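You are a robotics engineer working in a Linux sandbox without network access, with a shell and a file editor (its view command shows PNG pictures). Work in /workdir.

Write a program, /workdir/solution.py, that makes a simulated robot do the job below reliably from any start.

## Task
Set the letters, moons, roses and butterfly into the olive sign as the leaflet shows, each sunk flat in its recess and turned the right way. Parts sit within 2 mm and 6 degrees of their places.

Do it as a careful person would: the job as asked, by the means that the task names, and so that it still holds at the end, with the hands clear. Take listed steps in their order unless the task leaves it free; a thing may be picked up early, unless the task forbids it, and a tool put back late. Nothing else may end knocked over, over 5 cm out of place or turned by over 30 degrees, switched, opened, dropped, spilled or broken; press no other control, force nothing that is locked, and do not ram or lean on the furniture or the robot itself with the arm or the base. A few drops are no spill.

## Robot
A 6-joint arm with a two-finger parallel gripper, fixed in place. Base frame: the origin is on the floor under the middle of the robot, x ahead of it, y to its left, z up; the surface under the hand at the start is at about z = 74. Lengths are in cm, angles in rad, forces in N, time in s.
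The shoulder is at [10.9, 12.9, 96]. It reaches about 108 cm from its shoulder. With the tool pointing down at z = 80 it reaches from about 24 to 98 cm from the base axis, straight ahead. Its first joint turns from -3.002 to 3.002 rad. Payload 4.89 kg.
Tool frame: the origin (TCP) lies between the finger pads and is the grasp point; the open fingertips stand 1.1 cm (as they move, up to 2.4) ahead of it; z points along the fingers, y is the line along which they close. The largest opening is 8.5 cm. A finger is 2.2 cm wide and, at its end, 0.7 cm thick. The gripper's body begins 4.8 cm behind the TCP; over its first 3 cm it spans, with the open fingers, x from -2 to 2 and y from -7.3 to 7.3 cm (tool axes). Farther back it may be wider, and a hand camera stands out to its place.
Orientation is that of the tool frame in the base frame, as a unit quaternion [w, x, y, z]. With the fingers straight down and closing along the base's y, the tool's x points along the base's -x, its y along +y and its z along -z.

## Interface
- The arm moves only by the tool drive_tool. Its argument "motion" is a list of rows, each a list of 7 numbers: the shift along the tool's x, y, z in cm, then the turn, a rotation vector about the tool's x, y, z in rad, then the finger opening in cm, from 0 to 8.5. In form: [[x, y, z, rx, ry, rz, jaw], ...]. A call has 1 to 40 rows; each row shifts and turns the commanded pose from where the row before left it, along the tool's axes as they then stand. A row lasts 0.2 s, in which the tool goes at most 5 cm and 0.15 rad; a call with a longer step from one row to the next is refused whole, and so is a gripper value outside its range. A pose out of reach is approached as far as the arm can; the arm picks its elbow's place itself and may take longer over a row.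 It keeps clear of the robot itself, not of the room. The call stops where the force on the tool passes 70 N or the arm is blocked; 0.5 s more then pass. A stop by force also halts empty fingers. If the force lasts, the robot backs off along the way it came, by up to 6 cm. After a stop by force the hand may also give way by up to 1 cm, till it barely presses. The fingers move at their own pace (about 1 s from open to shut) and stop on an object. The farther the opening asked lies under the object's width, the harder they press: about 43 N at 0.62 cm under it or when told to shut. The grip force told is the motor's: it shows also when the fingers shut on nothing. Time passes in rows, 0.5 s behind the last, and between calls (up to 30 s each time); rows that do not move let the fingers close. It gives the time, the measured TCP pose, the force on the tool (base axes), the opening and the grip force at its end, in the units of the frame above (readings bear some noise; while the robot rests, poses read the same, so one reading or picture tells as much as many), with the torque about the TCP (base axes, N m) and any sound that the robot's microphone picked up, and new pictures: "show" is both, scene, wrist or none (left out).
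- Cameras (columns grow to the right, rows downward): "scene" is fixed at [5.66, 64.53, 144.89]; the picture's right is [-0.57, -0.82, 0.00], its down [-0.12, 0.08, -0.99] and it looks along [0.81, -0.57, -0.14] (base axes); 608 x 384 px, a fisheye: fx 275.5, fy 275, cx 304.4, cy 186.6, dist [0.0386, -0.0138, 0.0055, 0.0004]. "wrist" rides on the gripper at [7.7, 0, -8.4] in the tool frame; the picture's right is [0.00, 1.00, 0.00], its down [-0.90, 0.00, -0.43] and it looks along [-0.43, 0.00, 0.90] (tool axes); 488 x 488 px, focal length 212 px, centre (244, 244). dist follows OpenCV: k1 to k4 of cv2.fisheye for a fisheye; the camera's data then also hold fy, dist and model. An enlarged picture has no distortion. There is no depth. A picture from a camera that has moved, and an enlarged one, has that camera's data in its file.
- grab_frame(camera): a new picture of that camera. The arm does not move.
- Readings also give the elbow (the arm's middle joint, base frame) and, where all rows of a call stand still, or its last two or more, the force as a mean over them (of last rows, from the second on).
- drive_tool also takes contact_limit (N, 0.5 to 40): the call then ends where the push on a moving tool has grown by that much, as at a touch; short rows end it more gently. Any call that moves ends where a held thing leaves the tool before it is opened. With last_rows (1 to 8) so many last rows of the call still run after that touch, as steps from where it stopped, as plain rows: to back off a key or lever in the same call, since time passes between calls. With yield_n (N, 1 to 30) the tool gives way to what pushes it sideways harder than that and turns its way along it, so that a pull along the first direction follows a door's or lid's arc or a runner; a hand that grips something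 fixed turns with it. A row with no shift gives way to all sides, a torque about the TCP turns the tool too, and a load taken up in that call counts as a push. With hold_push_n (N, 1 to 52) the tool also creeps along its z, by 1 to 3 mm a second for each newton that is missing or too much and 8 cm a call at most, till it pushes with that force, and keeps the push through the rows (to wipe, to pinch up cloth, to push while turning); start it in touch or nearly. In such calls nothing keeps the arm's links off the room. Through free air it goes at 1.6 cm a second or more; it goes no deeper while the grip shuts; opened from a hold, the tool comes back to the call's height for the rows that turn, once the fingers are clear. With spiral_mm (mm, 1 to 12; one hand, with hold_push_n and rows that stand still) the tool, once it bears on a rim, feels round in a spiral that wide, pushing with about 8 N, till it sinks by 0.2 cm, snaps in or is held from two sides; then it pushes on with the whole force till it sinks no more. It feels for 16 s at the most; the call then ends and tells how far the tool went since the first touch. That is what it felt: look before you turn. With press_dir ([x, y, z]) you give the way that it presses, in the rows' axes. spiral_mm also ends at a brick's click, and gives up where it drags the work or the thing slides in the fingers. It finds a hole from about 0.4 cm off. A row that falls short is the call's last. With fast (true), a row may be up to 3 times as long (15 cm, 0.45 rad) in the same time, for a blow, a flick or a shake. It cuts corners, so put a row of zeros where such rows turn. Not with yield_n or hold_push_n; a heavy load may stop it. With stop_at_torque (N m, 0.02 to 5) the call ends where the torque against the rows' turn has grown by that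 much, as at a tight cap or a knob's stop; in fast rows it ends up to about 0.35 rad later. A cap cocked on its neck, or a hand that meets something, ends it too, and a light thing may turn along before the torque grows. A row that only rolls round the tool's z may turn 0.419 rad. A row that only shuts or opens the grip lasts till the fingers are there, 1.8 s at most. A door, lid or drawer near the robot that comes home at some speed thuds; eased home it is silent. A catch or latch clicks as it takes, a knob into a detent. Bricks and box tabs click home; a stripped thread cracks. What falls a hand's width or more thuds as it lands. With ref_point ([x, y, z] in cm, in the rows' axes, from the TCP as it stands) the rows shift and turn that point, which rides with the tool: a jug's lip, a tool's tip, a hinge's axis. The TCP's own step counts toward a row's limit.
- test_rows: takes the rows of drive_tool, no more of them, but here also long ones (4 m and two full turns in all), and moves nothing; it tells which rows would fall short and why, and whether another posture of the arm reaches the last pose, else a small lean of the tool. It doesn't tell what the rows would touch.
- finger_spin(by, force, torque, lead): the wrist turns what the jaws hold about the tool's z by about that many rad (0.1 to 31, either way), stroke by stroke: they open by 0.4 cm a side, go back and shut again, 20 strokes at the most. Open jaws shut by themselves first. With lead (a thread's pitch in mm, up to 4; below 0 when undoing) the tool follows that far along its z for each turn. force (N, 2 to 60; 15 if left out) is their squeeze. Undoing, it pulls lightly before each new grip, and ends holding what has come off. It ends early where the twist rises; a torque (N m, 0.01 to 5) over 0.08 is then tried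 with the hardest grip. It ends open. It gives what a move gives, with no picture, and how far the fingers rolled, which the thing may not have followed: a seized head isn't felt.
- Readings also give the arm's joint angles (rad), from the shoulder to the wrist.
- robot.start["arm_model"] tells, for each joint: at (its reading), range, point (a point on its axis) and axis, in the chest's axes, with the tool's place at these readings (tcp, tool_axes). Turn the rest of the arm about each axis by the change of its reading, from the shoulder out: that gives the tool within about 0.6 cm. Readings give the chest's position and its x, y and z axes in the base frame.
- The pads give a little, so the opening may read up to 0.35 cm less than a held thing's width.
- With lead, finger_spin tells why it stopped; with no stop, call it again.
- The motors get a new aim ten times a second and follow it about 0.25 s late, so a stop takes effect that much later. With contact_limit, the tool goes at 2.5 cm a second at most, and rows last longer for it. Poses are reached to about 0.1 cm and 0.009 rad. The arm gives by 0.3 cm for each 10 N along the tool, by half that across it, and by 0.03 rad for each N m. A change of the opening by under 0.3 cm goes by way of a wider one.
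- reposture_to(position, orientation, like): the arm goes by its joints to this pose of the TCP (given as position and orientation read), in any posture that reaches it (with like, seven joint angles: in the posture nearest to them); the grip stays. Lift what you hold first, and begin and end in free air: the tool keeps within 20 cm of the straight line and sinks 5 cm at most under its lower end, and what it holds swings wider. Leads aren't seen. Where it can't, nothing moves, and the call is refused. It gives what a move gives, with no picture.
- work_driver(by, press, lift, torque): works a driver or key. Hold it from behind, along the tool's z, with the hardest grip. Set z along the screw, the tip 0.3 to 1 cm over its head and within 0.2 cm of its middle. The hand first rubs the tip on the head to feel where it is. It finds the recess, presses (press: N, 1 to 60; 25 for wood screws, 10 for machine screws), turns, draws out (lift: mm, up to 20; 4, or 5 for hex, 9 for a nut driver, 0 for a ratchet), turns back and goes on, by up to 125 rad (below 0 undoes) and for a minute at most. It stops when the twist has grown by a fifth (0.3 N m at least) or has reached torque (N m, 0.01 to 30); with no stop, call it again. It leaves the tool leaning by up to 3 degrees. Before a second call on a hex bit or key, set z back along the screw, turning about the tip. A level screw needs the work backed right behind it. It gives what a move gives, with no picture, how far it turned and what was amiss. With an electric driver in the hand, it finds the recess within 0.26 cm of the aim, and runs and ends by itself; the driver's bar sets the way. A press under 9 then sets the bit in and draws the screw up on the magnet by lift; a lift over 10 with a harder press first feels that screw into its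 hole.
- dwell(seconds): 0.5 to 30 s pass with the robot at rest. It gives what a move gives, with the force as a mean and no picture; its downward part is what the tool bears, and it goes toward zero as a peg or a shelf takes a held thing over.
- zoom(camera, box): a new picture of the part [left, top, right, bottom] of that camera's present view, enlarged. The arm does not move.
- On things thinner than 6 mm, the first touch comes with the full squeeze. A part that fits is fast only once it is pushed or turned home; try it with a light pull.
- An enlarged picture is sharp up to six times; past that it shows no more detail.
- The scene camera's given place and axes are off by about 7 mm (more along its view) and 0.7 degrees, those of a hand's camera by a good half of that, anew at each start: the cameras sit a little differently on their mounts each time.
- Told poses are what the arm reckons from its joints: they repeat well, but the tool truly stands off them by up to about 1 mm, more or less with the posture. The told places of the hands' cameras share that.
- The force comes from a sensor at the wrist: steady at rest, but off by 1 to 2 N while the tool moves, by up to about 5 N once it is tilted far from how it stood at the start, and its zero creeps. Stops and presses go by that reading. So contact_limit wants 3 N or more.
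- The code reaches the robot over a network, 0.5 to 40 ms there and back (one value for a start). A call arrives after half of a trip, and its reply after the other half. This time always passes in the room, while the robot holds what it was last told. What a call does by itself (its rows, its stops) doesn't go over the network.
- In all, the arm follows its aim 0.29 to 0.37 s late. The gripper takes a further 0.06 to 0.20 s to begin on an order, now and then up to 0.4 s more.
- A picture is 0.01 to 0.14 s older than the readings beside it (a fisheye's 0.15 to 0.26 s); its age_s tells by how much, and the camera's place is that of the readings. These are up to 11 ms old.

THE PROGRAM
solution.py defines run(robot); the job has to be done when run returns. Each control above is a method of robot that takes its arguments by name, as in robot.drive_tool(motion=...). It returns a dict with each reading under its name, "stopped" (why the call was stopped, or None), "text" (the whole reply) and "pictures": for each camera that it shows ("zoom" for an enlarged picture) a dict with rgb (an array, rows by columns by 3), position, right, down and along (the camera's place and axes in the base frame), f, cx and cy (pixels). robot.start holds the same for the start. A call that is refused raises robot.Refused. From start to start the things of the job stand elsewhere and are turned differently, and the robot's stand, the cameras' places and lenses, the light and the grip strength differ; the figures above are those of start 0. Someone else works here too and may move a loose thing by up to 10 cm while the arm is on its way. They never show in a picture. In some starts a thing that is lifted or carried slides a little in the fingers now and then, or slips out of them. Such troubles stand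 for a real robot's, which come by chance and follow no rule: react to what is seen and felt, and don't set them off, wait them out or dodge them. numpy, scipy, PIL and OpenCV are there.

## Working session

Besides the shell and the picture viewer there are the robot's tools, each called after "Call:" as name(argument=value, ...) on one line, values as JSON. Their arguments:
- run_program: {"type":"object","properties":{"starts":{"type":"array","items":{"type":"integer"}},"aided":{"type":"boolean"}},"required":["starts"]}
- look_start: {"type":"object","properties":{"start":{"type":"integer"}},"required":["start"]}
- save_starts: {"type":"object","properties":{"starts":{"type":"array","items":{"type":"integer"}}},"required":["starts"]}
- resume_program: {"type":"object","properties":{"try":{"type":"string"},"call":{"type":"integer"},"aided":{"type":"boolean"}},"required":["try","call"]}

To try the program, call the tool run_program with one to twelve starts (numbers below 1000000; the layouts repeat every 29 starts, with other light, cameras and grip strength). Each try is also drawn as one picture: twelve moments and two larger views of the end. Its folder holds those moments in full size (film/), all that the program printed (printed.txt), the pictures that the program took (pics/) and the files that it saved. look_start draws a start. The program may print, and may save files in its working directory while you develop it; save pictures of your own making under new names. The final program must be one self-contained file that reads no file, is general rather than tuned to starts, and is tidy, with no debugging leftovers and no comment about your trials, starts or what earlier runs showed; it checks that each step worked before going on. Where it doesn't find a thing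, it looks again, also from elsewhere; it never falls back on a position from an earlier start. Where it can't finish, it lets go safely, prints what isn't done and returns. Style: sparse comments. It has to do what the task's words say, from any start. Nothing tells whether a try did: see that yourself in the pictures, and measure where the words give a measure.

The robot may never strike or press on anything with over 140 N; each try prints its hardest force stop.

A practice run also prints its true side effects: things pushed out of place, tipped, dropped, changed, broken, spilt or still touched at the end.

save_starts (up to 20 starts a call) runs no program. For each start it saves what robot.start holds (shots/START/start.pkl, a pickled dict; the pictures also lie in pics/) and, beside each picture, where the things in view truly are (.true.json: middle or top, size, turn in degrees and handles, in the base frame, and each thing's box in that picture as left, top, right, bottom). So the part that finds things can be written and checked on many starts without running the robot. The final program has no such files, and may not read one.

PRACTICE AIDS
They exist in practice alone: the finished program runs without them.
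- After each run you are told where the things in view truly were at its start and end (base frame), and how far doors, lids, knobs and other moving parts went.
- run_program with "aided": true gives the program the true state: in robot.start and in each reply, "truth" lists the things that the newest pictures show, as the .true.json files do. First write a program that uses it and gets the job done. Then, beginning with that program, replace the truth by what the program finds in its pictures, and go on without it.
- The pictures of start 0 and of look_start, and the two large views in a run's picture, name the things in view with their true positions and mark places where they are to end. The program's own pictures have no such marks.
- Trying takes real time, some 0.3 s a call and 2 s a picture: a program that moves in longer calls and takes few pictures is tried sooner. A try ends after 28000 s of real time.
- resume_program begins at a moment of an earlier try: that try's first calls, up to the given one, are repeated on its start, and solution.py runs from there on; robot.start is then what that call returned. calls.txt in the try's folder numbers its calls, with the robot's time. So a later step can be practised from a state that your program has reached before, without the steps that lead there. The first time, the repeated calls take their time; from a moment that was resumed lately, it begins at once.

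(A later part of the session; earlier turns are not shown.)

```bash
cd /workdir; sed -n 620,1200p solution.py
```

```text
    return points[keep][good], pixels[good], across[good]


def calibrate(views, bench, correction, height=SIGN_HEIGHT):
    """Fits the sign's pose and the camera's place on the hand to views of the empty sign."""
    for reach in (0.7, 0.5, 0.3, 0.15, 0.1):
        found = []
        for view in views:
            view.pose = inv(bench) @ view.told @ correction
            sign = rough_sign(view) if reach > 0.5 else np.eye(4)
            points, pixels, normals = recess_edges(view, reach, range(len(PLACES)), sign)
            found.append((apply(inv(sign), points), pixels, normals))

        def moved(x):
            return (bench @ pose(x[..., :3], rot_z(x[..., 3])),
                    correction @ pose(x[..., 4:7], rot(x[..., 7:])))

        def misfit(x):
            frame, camera = moved(x)
            return np.hstack([np.sum((v.project(p, inv(frame) @ v.told @ camera) - q) * n, -1)
                              for v, (p, q, n) in zip(views, found)])

        centre = np.r_[0, 0, height - bench[2, 3], 0, -correction[:3, 3], -rotvec(correction[:3, :3])]
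        x = least_squares(misfit, [2, 2, 0.02, 0.1, 0.4, 0.4, 0.4, 0.01, 0.01, 0.01], 0.3 + 3 * reach, centre)
        matched = np.sum(np.abs(misfit(x[None])) < 1) / len(views)
        bench, correction = moved(x)
    return bench, correction, matched / sum(len(SHAPES[kind].rim[0]) for kind, _ in PLACES)


def track_sign(views, sign, placed, blockers):
    """The sign has some play between its stops; its recesses and the parts in them show where it is."""
    empty, before = [i for i in range(len(PLACES)) if i not in placed], sign
    for reach in (0.6, 0.3, 0.15, 0.1):
        parts = [Part(PLACES[i][0], sign @ T) for i, T in placed.items()]
        found = []
        for view in views:
            if empty:
                found.append((view, *recess_edges(view, reach, empty, sign, [*blockers, *(p.solid for p in parts)]), 1))
            for part in parts:
                if view.inside(view.project(part.at[None]))[0]:
                    edges = part_edges(view, part.shape, part.pose, reach, SCREENS + blockers)
                    found.append((view, apply(part.pose, edges.points), edges.pixels, edges.normals, 0.4 * edges.clear))
        if not found:
            break

        def moved(x):
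            return pose(at_height(x[..., :2], 0), rot_z(x[..., 2]))

        def misfit(x):
            return np.hstack([w * np.sum((v.project(apply(moved(x), p)) - q) * n, -1) / v.scale(v.cast(v.size / 2, 0))
                              for v, p, q, n, w in found])

        back = before @ inv(sign)
        centre = np.r_[back[:2, 3], rotvec(back[:3, :3])[2]]
        sign = moved(least_squares(misfit, (0.1, 0.1, 0.6 * DEG), 0.01 + reach / 6, centre)) @ sign
    return sign


def mat_colour(views):
    """The mat's log colour beside the sign, by which all colours are judged."""
    points = at_height(grid(np.arange(-22, 22, 0.5), np.arange(-12, 17, 0.5)), MAT)
    points = points[distance(GROUND[2], points) > 2]
    log = np.vstack([sample(v.log, v.project(points))[v.inside(v.project(points), 2)] for v in views])
    unclipped = log.max(1) < max(np.log(250), np.percentile(log.max(1), 5))
    return np.median((log - log.mean(1, keepdims=True))[unclipped], 0)


# ---------------------------------------------------------------- finding parts

# Per family: the body's tint (middle and half-widths), and the way the mark's tint differs from it.
BODY = {"tile": (0.25, -0.04, 0.145, 0.11), "moon": (-0.47, 0.17, 0.38, 0.19),
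        "rose": (0.33, 0.3, 0.36, 0.21), "butterfly": (-0.15, 0.5, 0.35, 0.27)}
Edges = namedtuple("Edges", "index points pixels normals clear")
CONTRAST = {"tile": (-1, 0, 0), "moon": (1, 0.5, 0), "rose": (0, 0, 0), "butterfly": (0, 0.2, -0.8)}


class Part:
    """kind is the family's name while the face has not been read."""

    def __init__(self, kind, T, score=0.0, fit=0.0, sided=False, plain=True):
        self.kind, self.pose, self.score, self.fit, self.sided = kind, T, score, fit, sided
        self.shape, self.at = SHAPES[kind], T[:3, 3]
        self.family = self.shape.family
        self.views, self.plain = [], plain

    @property
    def solid(self):
        normals = self.shape.solid[:, :3] @ self.pose[:3, :3].T
        return np.c_[normals, self.shape.solid[:, 3] - normals @ self.at]


def is_plain(part):
    """Whether a part lies flat and face up where one picture tells its place."""
    by_an_edge = distance(GROUND[2][:-2], part.at) < 0.5 or abs(distance(GROUND[1][:-2], part.at)) < 0.7
    return part.plain and part.sided and tilt(part.pose) < DEG and part.fit > 0.55 and not by_an_edge


def is_known(part):
    return bool(part.views) or is_plain(part)


def most_alike(kind, T, other):
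    """Of the poses in which a part looks the same, the one nearest to other."""
    step = inv(T) @ other
    turn = np.arctan2(step[1, 0] - step[0, 1], step[0, 0] + step[1, 1])
    turn = turn if kind in UNDIRECTED else np.pi * (kind in REVERSIBLE and abs(turn) > np.pi / 2)
    return T @ pose(R=rot_z(turn))


def sits(index, part, sign):
    """Whether that is the right part for a recess, flat in it and turned the right way."""
    kind, place = PLACES[index]
    step = inv(sign @ place) @ most_alike(kind, part.pose, sign @ place)
    turn = np.abs(rotvec(step[:3, :3])[2])
    return part.kind == kind and np.linalg.norm(step[:3, 3]) < 0.19 and tilt(step) < 4.5 * DEG and turn < 3.2 * DEG


def likeness(tint, colour):
    """From 1 at that colour to -1 far from it."""
    return np.clip(2 - 2 * np.linalg.norm((tint[..., 1:] - colour[:2]) / colour[2:], axis=-1), -1, 1)


def morph(image, operation, cells):
    disc = cv2.getStructuringElement(cv2.MORPH_ELLIPSE, (int(cells) | 1,) * 2)
    return cv2.morphologyEx(np.float32(image), operation, disc)


def colour_maps(view, pixels, family, cell):
    """How like the family's body and how like its face each of a grid of pixels is."""
    tint = view.tint(pixels)
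    body = likeness(tint, BODY[family])
    if family != "tile":
        return body, morph(body, cv2.MORPH_CLOSE, 2.7 / cell)
    # Where the picture is burnt out, a tile is known by being paler than what surrounds it.
    level = sample(view.rgb, pixels).max(-1)
    paler = morph(sample(view.log, pixels).min(-1), cv2.MORPH_TOPHAT, 4 / cell)
    pale = np.clip(np.minimum(12 * paler - 1.2, 4 - 10 * tint[..., 1]), -0.3, 1)
    body = np.select([level > 250, level > 215], [pale, np.maximum(body, pale)], body)
    body = np.where(tint[..., 0] < np.median(view.log) - 0.75, np.minimum(body, 0), body)
    letter = np.minimum(morph(tint[..., 0], cv2.MORPH_BLACKHAT, 0.75 / cell), 0.5)
    return body, np.where(np.abs(tint[..., 1] - 0.2) < 0.2, np.maximum(body, 2.5 * letter) + letter, body)


def lowest(shape, T):
    skin = apply(T, shape.skin)
    return skin[skin[:, 2] < skin[:, 2].min() + 0.1]


def resting(shape, T, eye):
    """T slid along the line of sight till the part rests on the ground."""
    feet = lowest(shape, T)
    foot = np.r_[feet[:, :2].mean(0), feet[:, 2].min()]
    slide = onto_ground(foot, eye, 0) - foot
    if foot[2] + slide[2] > FLOOR / 2 > foot[2]:
        deeper = (foot - eye) * (FLOOR - foot[2]) / (foot[2] - eye[2])
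        if any(distance(recess, feet + deeper).max() < 0.55 for recess in RECESSES):
            slide = deeper
    return shifted(T, slide)


def height_over_ground(shape, T):
    return (T - resting(shape, T, T[:3, 3] + 99 * UP))[2, 3]


def plausibility(shape, T, seated):
    """A part that leans or lies above the ground needs something that props it."""
    height = height_over_ground(shape, T)
    if abs(height) < 0.25 and settled(shape, T) is not None:
        return 1.0
    level = lowest(shape, T)[:, 2].min() - height
    props = [s for s in GROUND[1:] if -s[-2, 3] > level + 0.3]
    propped = nearest([*props, *FURNITURE, *seated], apply(T, shape.skin)).min() < 0.35
    return 0.9 if propped and height > -0.25 else 0.6


def settled(shape, T):
    """T set exactly flat or on its edge where it is nearly so, else None."""
    up = T[2, :3]
    if shape.round and abs(up[2]) < 0.7:
        side = unit(up * (1, 1, 0))
    else:
        side = np.sign(up) * (np.abs(up) == np.abs(up).max())
    if side @ up < np.cos(7 * DEG):
        return None
    return pose(T[:3, 3], rot(turn_onto(T[:3, :3] @ side, UP)) @ T[:3, :3])


def silhouettes(view, seed, shape, slope, reach, count):
    """The poses at one tilt whose outlines best cover the part's colour near seed."""
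    cell, sight = 0.125, unit(view.eye - seed)
    across = unit(np.cross(view.pose[:3, 1], sight))
    axes = np.array([across, np.cross(sight, across)])
    half = int(np.linalg.norm(shape.half) / cell) + 2
    span = np.arange(-half - int(reach / cell), half + int(reach / cell) + 1) * cell
    pixels = view.project(seed + grid(span, span)[:, ::-1] @ axes).reshape(len(span), len(span), 2)
    body, face = colour_maps(view, pixels, shape.family, cell)
    maps = np.float32([body, face - body]) * view.inside(pixels)

    turns = np.arange(0, 360, 360 / max(1, round(36 * np.sin(slope) ** 0.7))) * DEG
    spins = [0] if shape.round else np.arange(0, 180, 90 if slope > 80 * DEG else 15 if slope else 7.5) * DEG
    turns, spins = grid(turns, spins).T
    R = rot_z(turns) @ rot((slope, 0, 0)) @ rot_z(spins - turns * (slope < 80 * DEG))
    R[R[:, :, 2] @ sight < 0] *= (1, -1, -1)
    inner = shape.outline * (1 - 0.25 / shape.half[:2])
    corners = np.vstack([at_height(inner, HALF), at_height(shape.outline, HALF), at_height(shape.outline, -HALF)])
    height = ground_level(seed) + np.max(corners @ R[:, 2].T, 0)
    away = (view.eye[2] - height) / sight[2]
    corners = corners @ R.swapaxes(1, 2)
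    flat = corners @ axes.T * (np.linalg.norm(view.eye - seed) / (away[:, None] - corners @ sight))[..., None]
    masks = np.zeros((len(R), 2, 2 * half + 1, 2 * half + 1), np.float32)
    for mask, points in zip(masks, np.int32(16 * (flat / cell + half))):
        cv2.fillConvexPoly(mask[0], cv2.convexHull(points), 1, shift=4)
        cv2.fillConvexPoly(mask[1], cv2.convexHull(points[:len(inner)]), 1, shift=4)
    windows = np.lib.stride_tricks.sliding_window_view(maps, masks.shape[1:]).reshape(-1, masks[0].size)
    scores = masks.reshape(len(R), -1) @ np.float32(windows).T * cell ** 2
    shifts = grid(span[half:-half], span[half:-half])[scores.argmax(1), ::-1]
    scores, found = scores.max(1), []
    while len(found) < count and scores.max() > 0.5:
        k = scores.argmax()
        ray = seed + shifts[k] @ axes - view.eye
        T = pose(view.eye + ray * (height[k] - view.eye[2]) / ray[2], R[k])
        found.append((scores[k], resting(shape, T, view.eye)))
        scores[np.abs(np.sum(R * R[k], 1))[:, 2 * shape.round:].min(1) > np.cos(25 * DEG)] = 0
    return found


def part_edges(view, shape, T, reach, blockers):
    """Matches a part's edges; their points are in its frame, and clear runs from 0 to 1."""
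    seen, sign = shape.seen_edges(apply(inv(T), view.eye[None])[0])
    seen = np.flatnonzero(seen)
    points, tangents = apply(T, shape.edges[0][seen]), (shape.edges[1] * sign[:, None])[seen] @ T[:3, :3].T
    sort = shape.edges[5][seen, None]
    if blockers and distance(GROUND[2][:-2], T[:3, 3]) < -1:
        # A part in a recess ends, to the eye, at the recess's rim.
        points[:, 2] = np.maximum(points[:, 2], -0.15)

    def strength(pixels):
        tint = view.tint(pixels)
        step = fall(tint) * view.blur
        alike = likeness(tint, BODY[shape.family])
        outline = np.linalg.norm(step * (1, 2, 3), axis=-1) * np.exp(0.5 * fall(alike, int(2.5 * view.blur)))
        mark = np.maximum(step @ CONTRAST[shape.family], 0) / 3
        return np.log1p(np.select([sort == OUTLINE, sort == MARK], [outline, mark], np.abs(step[..., 0])) / 0.04)

    pixels, normals, rating = find_edges(view, points, tangents, reach, strength)
    clear = np.expm1(rating) ** 2 / (np.expm1(rating) ** 2 + 1)
    keep = view.inside(view.project(points), 3) & in_sight(view, points, blockers)
    return Edges(*(a[keep] for a in (seen, apply(inv(T), points), pixels, normals, clear)))


def edge_misfit(view, T, edges):
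    """Distances in cm between the matched edges and those of the part at poses T."""
    off = np.sum((view.project(apply(T, edges.points)) - edges.pixels) * edges.normals, -1)
    return off / view.scale(T.reshape(-1, 4, 4)[0, :3, 3])


def align(views, shape, T, reach, spread, centre=0.0, blockers=SCREENS):
    """One round of matching edges and moving the part onto them."""
    found = [part_edges(view, shape, T, reach, blockers) for view in views]
    weights = np.hstack([e.clear * np.where(shape.edges[5][e.index] == CREASE, 0.6, 1) for e in found])

    def misfit(x):
        moved = nudged(T, x)
        return weights * np.hstack([edge_misfit(v, moved, e) for v, e in zip(views, found)])

    return nudged(T, least_squares(misfit, spread, 0.01 + reach / 6, centre, rounds=3))


def align_resting(views, shape, T, reaches):
    for reach in reaches:
        level = settled(shape, T)
        T, give = (T, 0.2) if level is None else (level, 1e-4)
        if len(views) == 1:
            T = resting(shape, T, views[0].eye)
        height = height_over_ground(shape, T)
        drop, leeway = (-height, 0.03) if abs(height) < 0.25 or len(views) == 1 else (0, 0.5)
        if leeway > 0.1:
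            give = 0.2
        T = align(views, shape, T, reach, (0.5, 0.5, leeway, give, give, 0.2), (0, 0, drop, 0, 0, 0))
    return T


def agreement(views, shape, T, blockers=SCREENS):
    """Length of the part's edges that the pictures bear out, and its share of the whole."""
    borne, whole = 0.0, 1e-6
    for view in views:
        edges = part_edges(view, shape, T, 0.15, blockers)
        length = shape.edges[4][edges.index] * np.where(shape.edges[5][edges.index] == CREASE, 0.5, 1)
        slack = 0.05 + 0.4 / view.scale(T[:3, 3])
        borne += np.sum(length * edges.clear * np.exp(-(edge_misfit(view, T, edges) / slack) ** 2))
        whole += length.sum()
    return (borne - 0.4 * whole) / len(views), borne / whole


def shows_petals(view, T):
    """Whether the face has rings on it: it then changes more outward than round about."""
    span = np.arange(-0.95, 0.96, 0.025)
    xy = grid(span, span).reshape(len(span), len(span), 2)
    shade = sample(view.log, view.project(apply(T, at_height(xy, HALF + 0.2))))[..., 1]
    slope = np.dstack(np.gradient(cv2.GaussianBlur(shade, (0, 0), 1) - cv2.GaussianBlur(shade, (0, 0), 5)))
    ring = np.abs(np.linalg.norm(xy, axis=-1) - 0.6) < 0.3
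    outward, around = (np.abs(np.sum(slope * unit(d), -1))[ring].mean() for d in (xy, xy[..., ::-1] * (1, -1)))
    return outward > 1.45 * around


def without_shading(values, spots, degree):
    """Values at the spots, less the polynomial of that degree that fits them best."""
    powers = [(i, j) for i in range(degree + 1) for j in range(degree + 1 - i)]
    basis = np.linalg.qr(np.prod(spots[:, None] ** powers, -1))[0]
< truncated lines 310-322 >
...e = T if facing > 0 else T @ FLIP
        if abs(facing) < 0.3:
            continue
        pixels = view.project(apply(side @ tries, at_height(shape.spots, HALF + RELIEF / 2)))
        seen = view.tint(pixels) @ CONTRAST[family]
        if family == "rose":
            sharp = view.scale(T[:3, 3]) > 25 and np.median(sample(view.rgb, pixels[0])[:, 1]) < 240
            face = shows_petals(view, side) if sharp else side[2, 2] > 0
            upright = max(upright, (abs(facing), side if face else side @ FLIP), key=lambda b: b[0])
        elif without_shading(seen[0], shape.spots, 1).std() < 0.12:
            upright = max(upright, (abs(facing), side @ FLIP), key=lambda b: b[0])
        if marked and seen[0].std() > 0.04:
            patterns = np.array([SHAPES[kind].pattern for kind in marked])
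            patterns, seen = (unit(without_shading(a, shape.spots, degree)) for a in (patterns, seen))
            for kind, match in zip(marked, patterns @ seen.T):
                best = max(best, (match.max(), kind, side @ tries[match.argmax()]), key=lambda b: b[0])
    if best[1]:
        return best[1], best[2], True
    return family, T if upright[1] is None else upright[1], upright[1] is not None


def is_vacant(point, seated):
    return nearest(FURNITURE, point) > 0.4 and (point[2] > 1.3 or nearest([s[:-2] for s in seated], point) > -0.3)


def examine(views, seed, family, seated=(), reach=1.3):
    """The part of that family near seed that fits the pictures best, or None."""
    shape, best = SHAPES[family], None
    for slope in np.array([0, 90, 30, 45, 18, 60, 75]) * DEG:
        for view in views[:1] + views[1:][-1:]:
            for cover, T in silhouettes(view, seed, shape, slope, reach, 1 if shape.round and not slope else 2):
                T = align_resting([view], shape, T, (0.3, 0.25))
                if len(views) > 1:
                    ray = (view.eye - T[:3, 3]) / (view.eye - T[:3, 3])[2]
                    T = max((shifted(T, lift * ray) for lift in (0, -1.1, -0.4, 0.35, 0.7, 1.05, 1.4)),
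                            key=lambda T: agreement(views, shape, T)[0] + plausibility(shape, T, seated))
                T = align_resting(views, shape, T, (0.3, 0.2)[len(views) == 1:])
                kind, T, sided = read_face(views, family, T)
                T = align_resting(views, SHAPES[kind], T, (0.25, 0.15, 0.1, 0.1))
                score, fit = agreement(views, SHAPES[kind], T)
                score = (score + 0.4 * cover) * plausibility(shape, T, seated)
                if (best is None or score > best.score) and is_vacant(T[:3, 3], seated):
                    best = Part(kind, T, score, fit, sided)
    return best if best and best.fit > (0.35 if best.shape.pattern.any() else 0.5) else None


def colour_spots(view, seated):
    """Where the picture shows a part's colour: rows of (strength, family, point), strongest first."""
    scale = view.scale(view.cast(view.size / 2, MAT))
    step = max(1, int(scale / 6))
    pixels = np.dstack(np.meshgrid(*(np.arange(0.0, n, step) for n in view.size)))
    cell, spots = step / scale, []
    for family in BODY:
        alike = np.maximum(colour_maps(view, pixels, family, cell)[1], 0)
        share = cv2.GaussianBlur(morph(alike, cv2.MORPH_OPEN, 0.25 / cell), (0, 0), 0.9 / cell)
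        peaks = (share >= morph(share, cv2.MORPH_DILATE, 2.4 / cell)) & (share > 0.1)
        for strength, pixel in zip(share[peaks], pixels[peaks]):
            point = onto_ground(view.cast(pixel, MAT), view.eye, 0.9)
            if distance(WORKTOP, point) < 0 and in_sight(view, point[None], FURNITURE)[0] and is_vacant(point, seated):
                spots.append((strength, family, point))
    return sorted(spots, key=lambda spot: -spot[0])


def parts_in(view, seated):
    """The loose parts that a picture shows whole."""
    found = []
    for _, family, point in colour_spots(view, seated):
        if all(np.linalg.norm(point - p.at) > 1.9 or p.family != family for p in found):
            part = examine([view], point, family, seated)
            if part and view.shows(part):
                found = merged(found, part)
    return found


def merged(parts, new):
    """The parts with the new one among them, unless a better one is in its place."""
    rivals = [p for p in parts if np.linalg.norm(p.at - new.at) < 2]
    return parts if any(p.score > new.score for p in rivals) else [p for p in parts if p not in rivals] + [new]


# ---------------------------------------------------------------- grasping

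HOVER, RELEASE = 4.5, 0.7
CAMERA = np.array([7.7, 0, -8.4])

# in_part: the tool's pose in the part's frame; goal: where the part is taken; direct: goal is its recess.
Grasp = namedtuple("Grasp", "cost in_part width opening goal direct", defaults=(None, False))


def pinches(shape, leans, slides, depths=()):
    """Grasps across a part's sides: tool poses in its frame, widths, leans and the shares held."""
    turns = np.arange(0, 360, 15 if shape.round else 90) * DEG
    turn, lean, slide, depth = grid(turns, np.array(leans) * DEG, slides, depths or [0]).T
    if not depths:
        # The fingertips stay above the sign's face when the part is in its recess.
        depth = (HALF + FLOOR - 0.12 - 1.1 * np.abs(np.sin(lean)) + slide * np.sin(lean)) / np.cos(lean)
    R = rot_z(turn) @ rot(np.outer(lean, (0, 1, 0))) @ DOWN
    width = 2 * (np.full(len(R), shape.half[0]) if shape.round else np.abs(R[:, :, 1]) @ shape.half)
    tools = pose(slide[:, None] * R[:, :, 0] + (depth - fingertip(width))[:, None] * R[:, :, 2], R)
    u, w = grid(np.linspace(-1, 1, 9) * (0.4 if shape.round else 1.3), np.linspace(-0.55, 0.55, 12)).T
    x = np.outer(np.sin(lean), w) - np.outer(np.cos(lean), u) - slide[:, None]
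    z = -np.outer(np.sin(lean), u) - np.outer(np.cos(lean), w) - depth[:, None]
    on_pad = ((np.abs(x) < 1.1) & (z < 0)).reshape(-1, 9, 12)
    held = on_pad.all(1).mean(1) - 0.1 if shape.round else on_pad.mean((1, 2))
    return tools, width, lean, held


def leeway(arm, tools, width, opening, others):
    """Clearance to spare on the way to these tool poses and at them; negative where they won't do."""
    spare = np.full(len(tools), 1.0)
    for gap, back in ((width, 0), (opening, 0), (opening, 1.2), (opening, 2.6), (opening, HOVER)):
        left = spare > -0.3
        T = backed(tools[left], back)
        ground, things, bulk = arm.room(T, gap, others)
        spare[left] = np.min([spare[left], 8 * (ground - 0.08), things - 0.1, bulk - 0.25, arm.posture(T)[0] - 0.8], 0)
    return spare


def near(solids, point):
    return [s for s in solids if distance(s, point) < 9]


def goal_for(index, in_part):
    """The part's pose in its recess; one that has no right way round is turned to suit the hand."""
    kind, place = PLACES[index]
    if kind in UNDIRECTED:
        return place @ pose(R=rot_z(-90 * DEG - np.arctan2(in_part[1, 0], in_part[0, 0])))
    return place


def free_spots(arm, part, others):
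    """Level places with room around them, the nearest first."""
    spots = np.array([(x, y, ground_level(np.array([x, y, 0.0])))
                      for x, y in grid(np.arange(-27, 28, 3), np.arange(-30, 15, 3))])
    from_mat_edge = np.abs(distance(GROUND[1][:-2], spots))
    room = np.minimum(nearest([GROUND[2], *FURNITURE, *others], spots + UP), from_mat_edge + 1)
    spare = arm.posture(pose(spots + 3 * UP, DOWN))[0]
    cost = 0.04 * np.linalg.norm(spots - part.at, axis=1) - np.minimum(room, 6.5) - 0.3 * np.minimum(spare, 10)
    return spots[np.argsort(cost)[:3]]


def resting_place(arm, part, grasp, attitudes, others, spots):
    """The best pose to let the part go in, from its allowed attitudes; with its cost."""
    spot, yaw, attitude = grid(range(len(spots)), range(0, 360, 30), range(len(attitudes))).astype(int).T
    R = rot_z(yaw * DEG) @ attitudes[attitude]
    goals = pose(spots[spot] - np.outer(np.min(part.shape.skin @ R[:, 2].T, 0), UP), R)
    tools = goals @ grasp.in_part
    lean = np.pi - tilt(tools)
    turn = np.abs(arm.posture(tools)[1] - arm.posture(part.pose @ grasp.in_part)[1])
    cost = 2 * tilt(goals) ** 2 + 2 * lean ** 2 + 0.1 * turn + 0.1 * spot
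    order = [k for k in np.argsort(cost) if lean[k] < 57 * DEG][:60]
    good = leeway(arm, tools[order], grasp.width, grasp.opening, others) > 0
    return (goals[order[good.argmax()]], cost[order[good.argmax()]]) if good.any() else None


def ranked(arm, part, others, failed, candidates, skews=((0, 0),)):
    """The grasps among the candidates that the hand has reach and room for, the best first.

    A skew rolls the hand about its fingertips and turns it about the upright, off the part's sides.
    """
    possible = (candidates[3] > 0.25) & (tilt(part.pose @ candidates[0]) > 115 * DEG)
    pick, skew = grid(np.flatnonzero(possible), range(len(skews))).astype(int).T
    square, width, lean, held = (column[pick] for column in candidates)
    roll, turn = np.array(skews)[skew].T * DEG
    tip = pose(np.outer(fingertip(width), UP))
    rolled = square @ tip @ pose(R=rot(np.outer(roll, (1, 0, 0)))) @ inv(tip)
    tools = pose(part.at, rot_z(turn) @ part.pose[:3, :3]) @ rolled
    in_part = inv(part.pose) @ tools
    corners = np.vstack([at_height(part.shape.outline, z) for z in (HALF, -HALF)])
    span = np.ceil(10 * np.abs(apply(inv(in_part), corners)[..., 1]).max(1) - 0.01) / 5
    slant = np.pi - tilt(tools)
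    spare, yaw, _ = arm.posture(tools)
    sight = unit(apply(backed(tools, HOVER), CAMERA[None])[:, 0] - part.at)
    cost = (1.5 * np.abs(lean) + 2 * slant ** 2 + 3 * np.maximum(0.7 - held, 0) + 2 * np.maximum(0.75 - sight[:, 2], 0)
            + 0.1 * np.abs(yaw - arm.posture(arm.tool)[1]) + 0.1 * width + 4 * np.abs(roll) + 2 * np.abs(turn)
            + 0.2 * np.abs(np.sum(square[:, :3, 3] * square[:, :3, 0], 1)))
    for T in failed:
        cost += (np.linalg.norm(tools[:, :3, 3] - T[:3, 3], axis=1) < 2.5) * (tools[:, :3, 1] @ T[:3, 1] > 0.85)
    usable = (slant < 52 * DEG) & (spare > 0.8) & (nearest(GROUND, apply(tools, finger_points(3.0)[::5])).min(1) > 0)
    grasps = []
    for size in np.unique(span):
        some = np.flatnonzero(usable & (span == size))
        some = some[np.argsort(cost[some])[:2500]]
        for extra, penalty in ((1.8, 0), (0.9, 0.4)):
            for first in range(0, len(some), 100):
                batch = some[first:first + 100]
                spare = leeway(arm, tools[batch], size, size + extra, others)
                grasps += [Grasp(cost[k] + penalty + (1 - s) ** 2, in_part[k], width[k], size + extra)
                           for k, s in zip(batch, spare) if s > 0]
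                if np.sum(spare > 0.3) > 30:
                    break
    return sorted(grasps, key=lambda grasp: grasp.cost)


def plan_grasp(arm, part, index, others, failed):
    """A grasp that takes the part straight to its recess, else one that lays it somewhere handier."""
    around = near(others, part.at)
    if index is not None and part.kind == PLACES[index][0] and tilt(part.pose) < 60 * DEG:
        for grasp in ranked(arm, part, around, failed, pinches(part.shape, (0, 7, -7, 14, -14), (0, 0.4, -0.4)))[:40]:
            goal = goal_for(index, grasp.in_part)
            tool, beside = goal @ grasp.in_part, near(others, goal[:3, 3])
            if arm.posture(tool)[0] > 1.5 and leeway(arm, tool[None], grasp.width, grasp.width + RELEASE, beside) > 0:
                return grasp._replace(goal=goal, direct=True)
    spots, plans, leans = free_spots(arm, part, others), [], range(-140, 141, 10)
    # A square grasp lays the part face up, or from its face onto its edge; a skew one only carries it.
    slopes = np.array([0, 15, -15, 28, -28, 40, -40] + [90, -90, 102, -102] * bool(tilt(part.pose) > 110 * DEG)) * DEG
    skews = grid((0, 9, -9, 18, -18), [0] if part.shape.round else (0, 9, -9, 18, -18))
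    for options in ((pinches(part.shape, leans, (0, 0.4, -0.4, 0.8, -0.8), (-0.2, 0, 0.2, 0.45, 0.7)),),
                    (pinches(part.shape, range(-180, 180, 10), (0, 0.5, -0.5), (-0.2, 0.1, 0.45)), skews)):
        for grasp in ranked(arm, part, around, failed, *options)[:200]:
            attitudes = part.pose[None, :3, :3] if options[1:] else rot(np.outer(slopes, grasp.in_part[:3, 1]))
            found = len(plans) < 12 and resting_place(arm, part, grasp, attitudes, others, spots)
            if found:
                plans.append(grasp._replace(cost=grasp.cost + found[1], goal=found[0]))
        if plans:
            return min(plans, key=lambda grasp: grasp.cost)
    return None


def touches(arm, part, others):
    """Tool poses with the shut fingertips on the part's top, the best first."""
    skin = apply(part.pose, part.shape.skin)
    top = skin[skin[:, 2] > skin[:, 2].max() - 0.6]
    random, limits = np.random.default_rng(0), np.array([4, 1.05, 1.05, 1, 1])
    x = random.uniform(-limits, limits, (3000, 5))
    for spread in (0.12, 0.06, 0.03, 0):
        R = tool_axes(x[:, 0], at_height(x[:, 1:3], 0))
        tips = finger_points(0) @ R.swapaxes(1, 2)
        low = tips[..., 2:] < tips[..., 2:].min(1, keepdims=True) + 0.15
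        lean, off = np.linalg.norm(x[:, 1:3], axis=1), np.minimum(np.linalg.norm(x[:, 3:], axis=1), 1)
        spots = top.mean(0) + 0.6 * off[:, None] * (top[np.argmax(x[:, 3:] @ top[:, :2].T, 1)] - top.mean(0))
        tools = pose(spots - np.sum(tips * low, 1) / low.sum(1), R)
        spare = np.minimum(leeway(arm, tools, 0, 0, others), 10 * (1.05 - lean))
        best = np.argsort(0.3 * lean + 0.1 * off - spare)[:150]
        x = np.vstack([x[best], *(x[best] + random.normal(0, spread, (8, 150, 5)) * (2, 1, 1, 3, 3))])
    return tools[best[spare[best] > 0]]


def plan_drag(arm, part, others):
    """A touch on the part's top, and a way along which to draw it into the open."""
    tools, skin = touches(arm, part, others), apply(part.pose, part.shape.skin)
    walls = [s[:-2] for s in GROUND[1:] if -s[-2, 3] > skin[:, 2].min() + 0.3] + FURNITURE + others
    ways = at_height(np.vstack([circle(4, 16), circle(7, 16)]), 0)
    room = nearest(walls, part.at + ways * np.linspace(0, 1, 5)[:, None, None])
    gain = np.minimum(room[-1], 9) + 0.5 * np.minimum(arm.posture(pose(part.at + ways + 3 * UP, DOWN))[0], 8)
    plans = []
    for k in np.argsort(-gain):
        if len(tools) and room[1:, k].min() > min(room[0, k] - 0.1, 2.1) and len(plans) < 12:
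            good = np.all([leeway(arm, shifted(tools, s * ways[k]), 0, 0, others) > 0 for s in (0.3, 0.6, 1)], 0)
            if good.any():
                plans.append((tools[good.argmax()], ways[k]))
                if plan_grasp(arm, Part(part.kind, shifted(part.pose, ways[k])), None, others, []):
                    return plans[-1]
    return plans[0] if plans else None


def pose_in_hand(view, shape, expected, trusted):
    """The held part's pose in the tool's frame, and how well it fits the picture."""
    view = copy.copy(view)
    view.pose = inv(view.tool) @ view.pose
```

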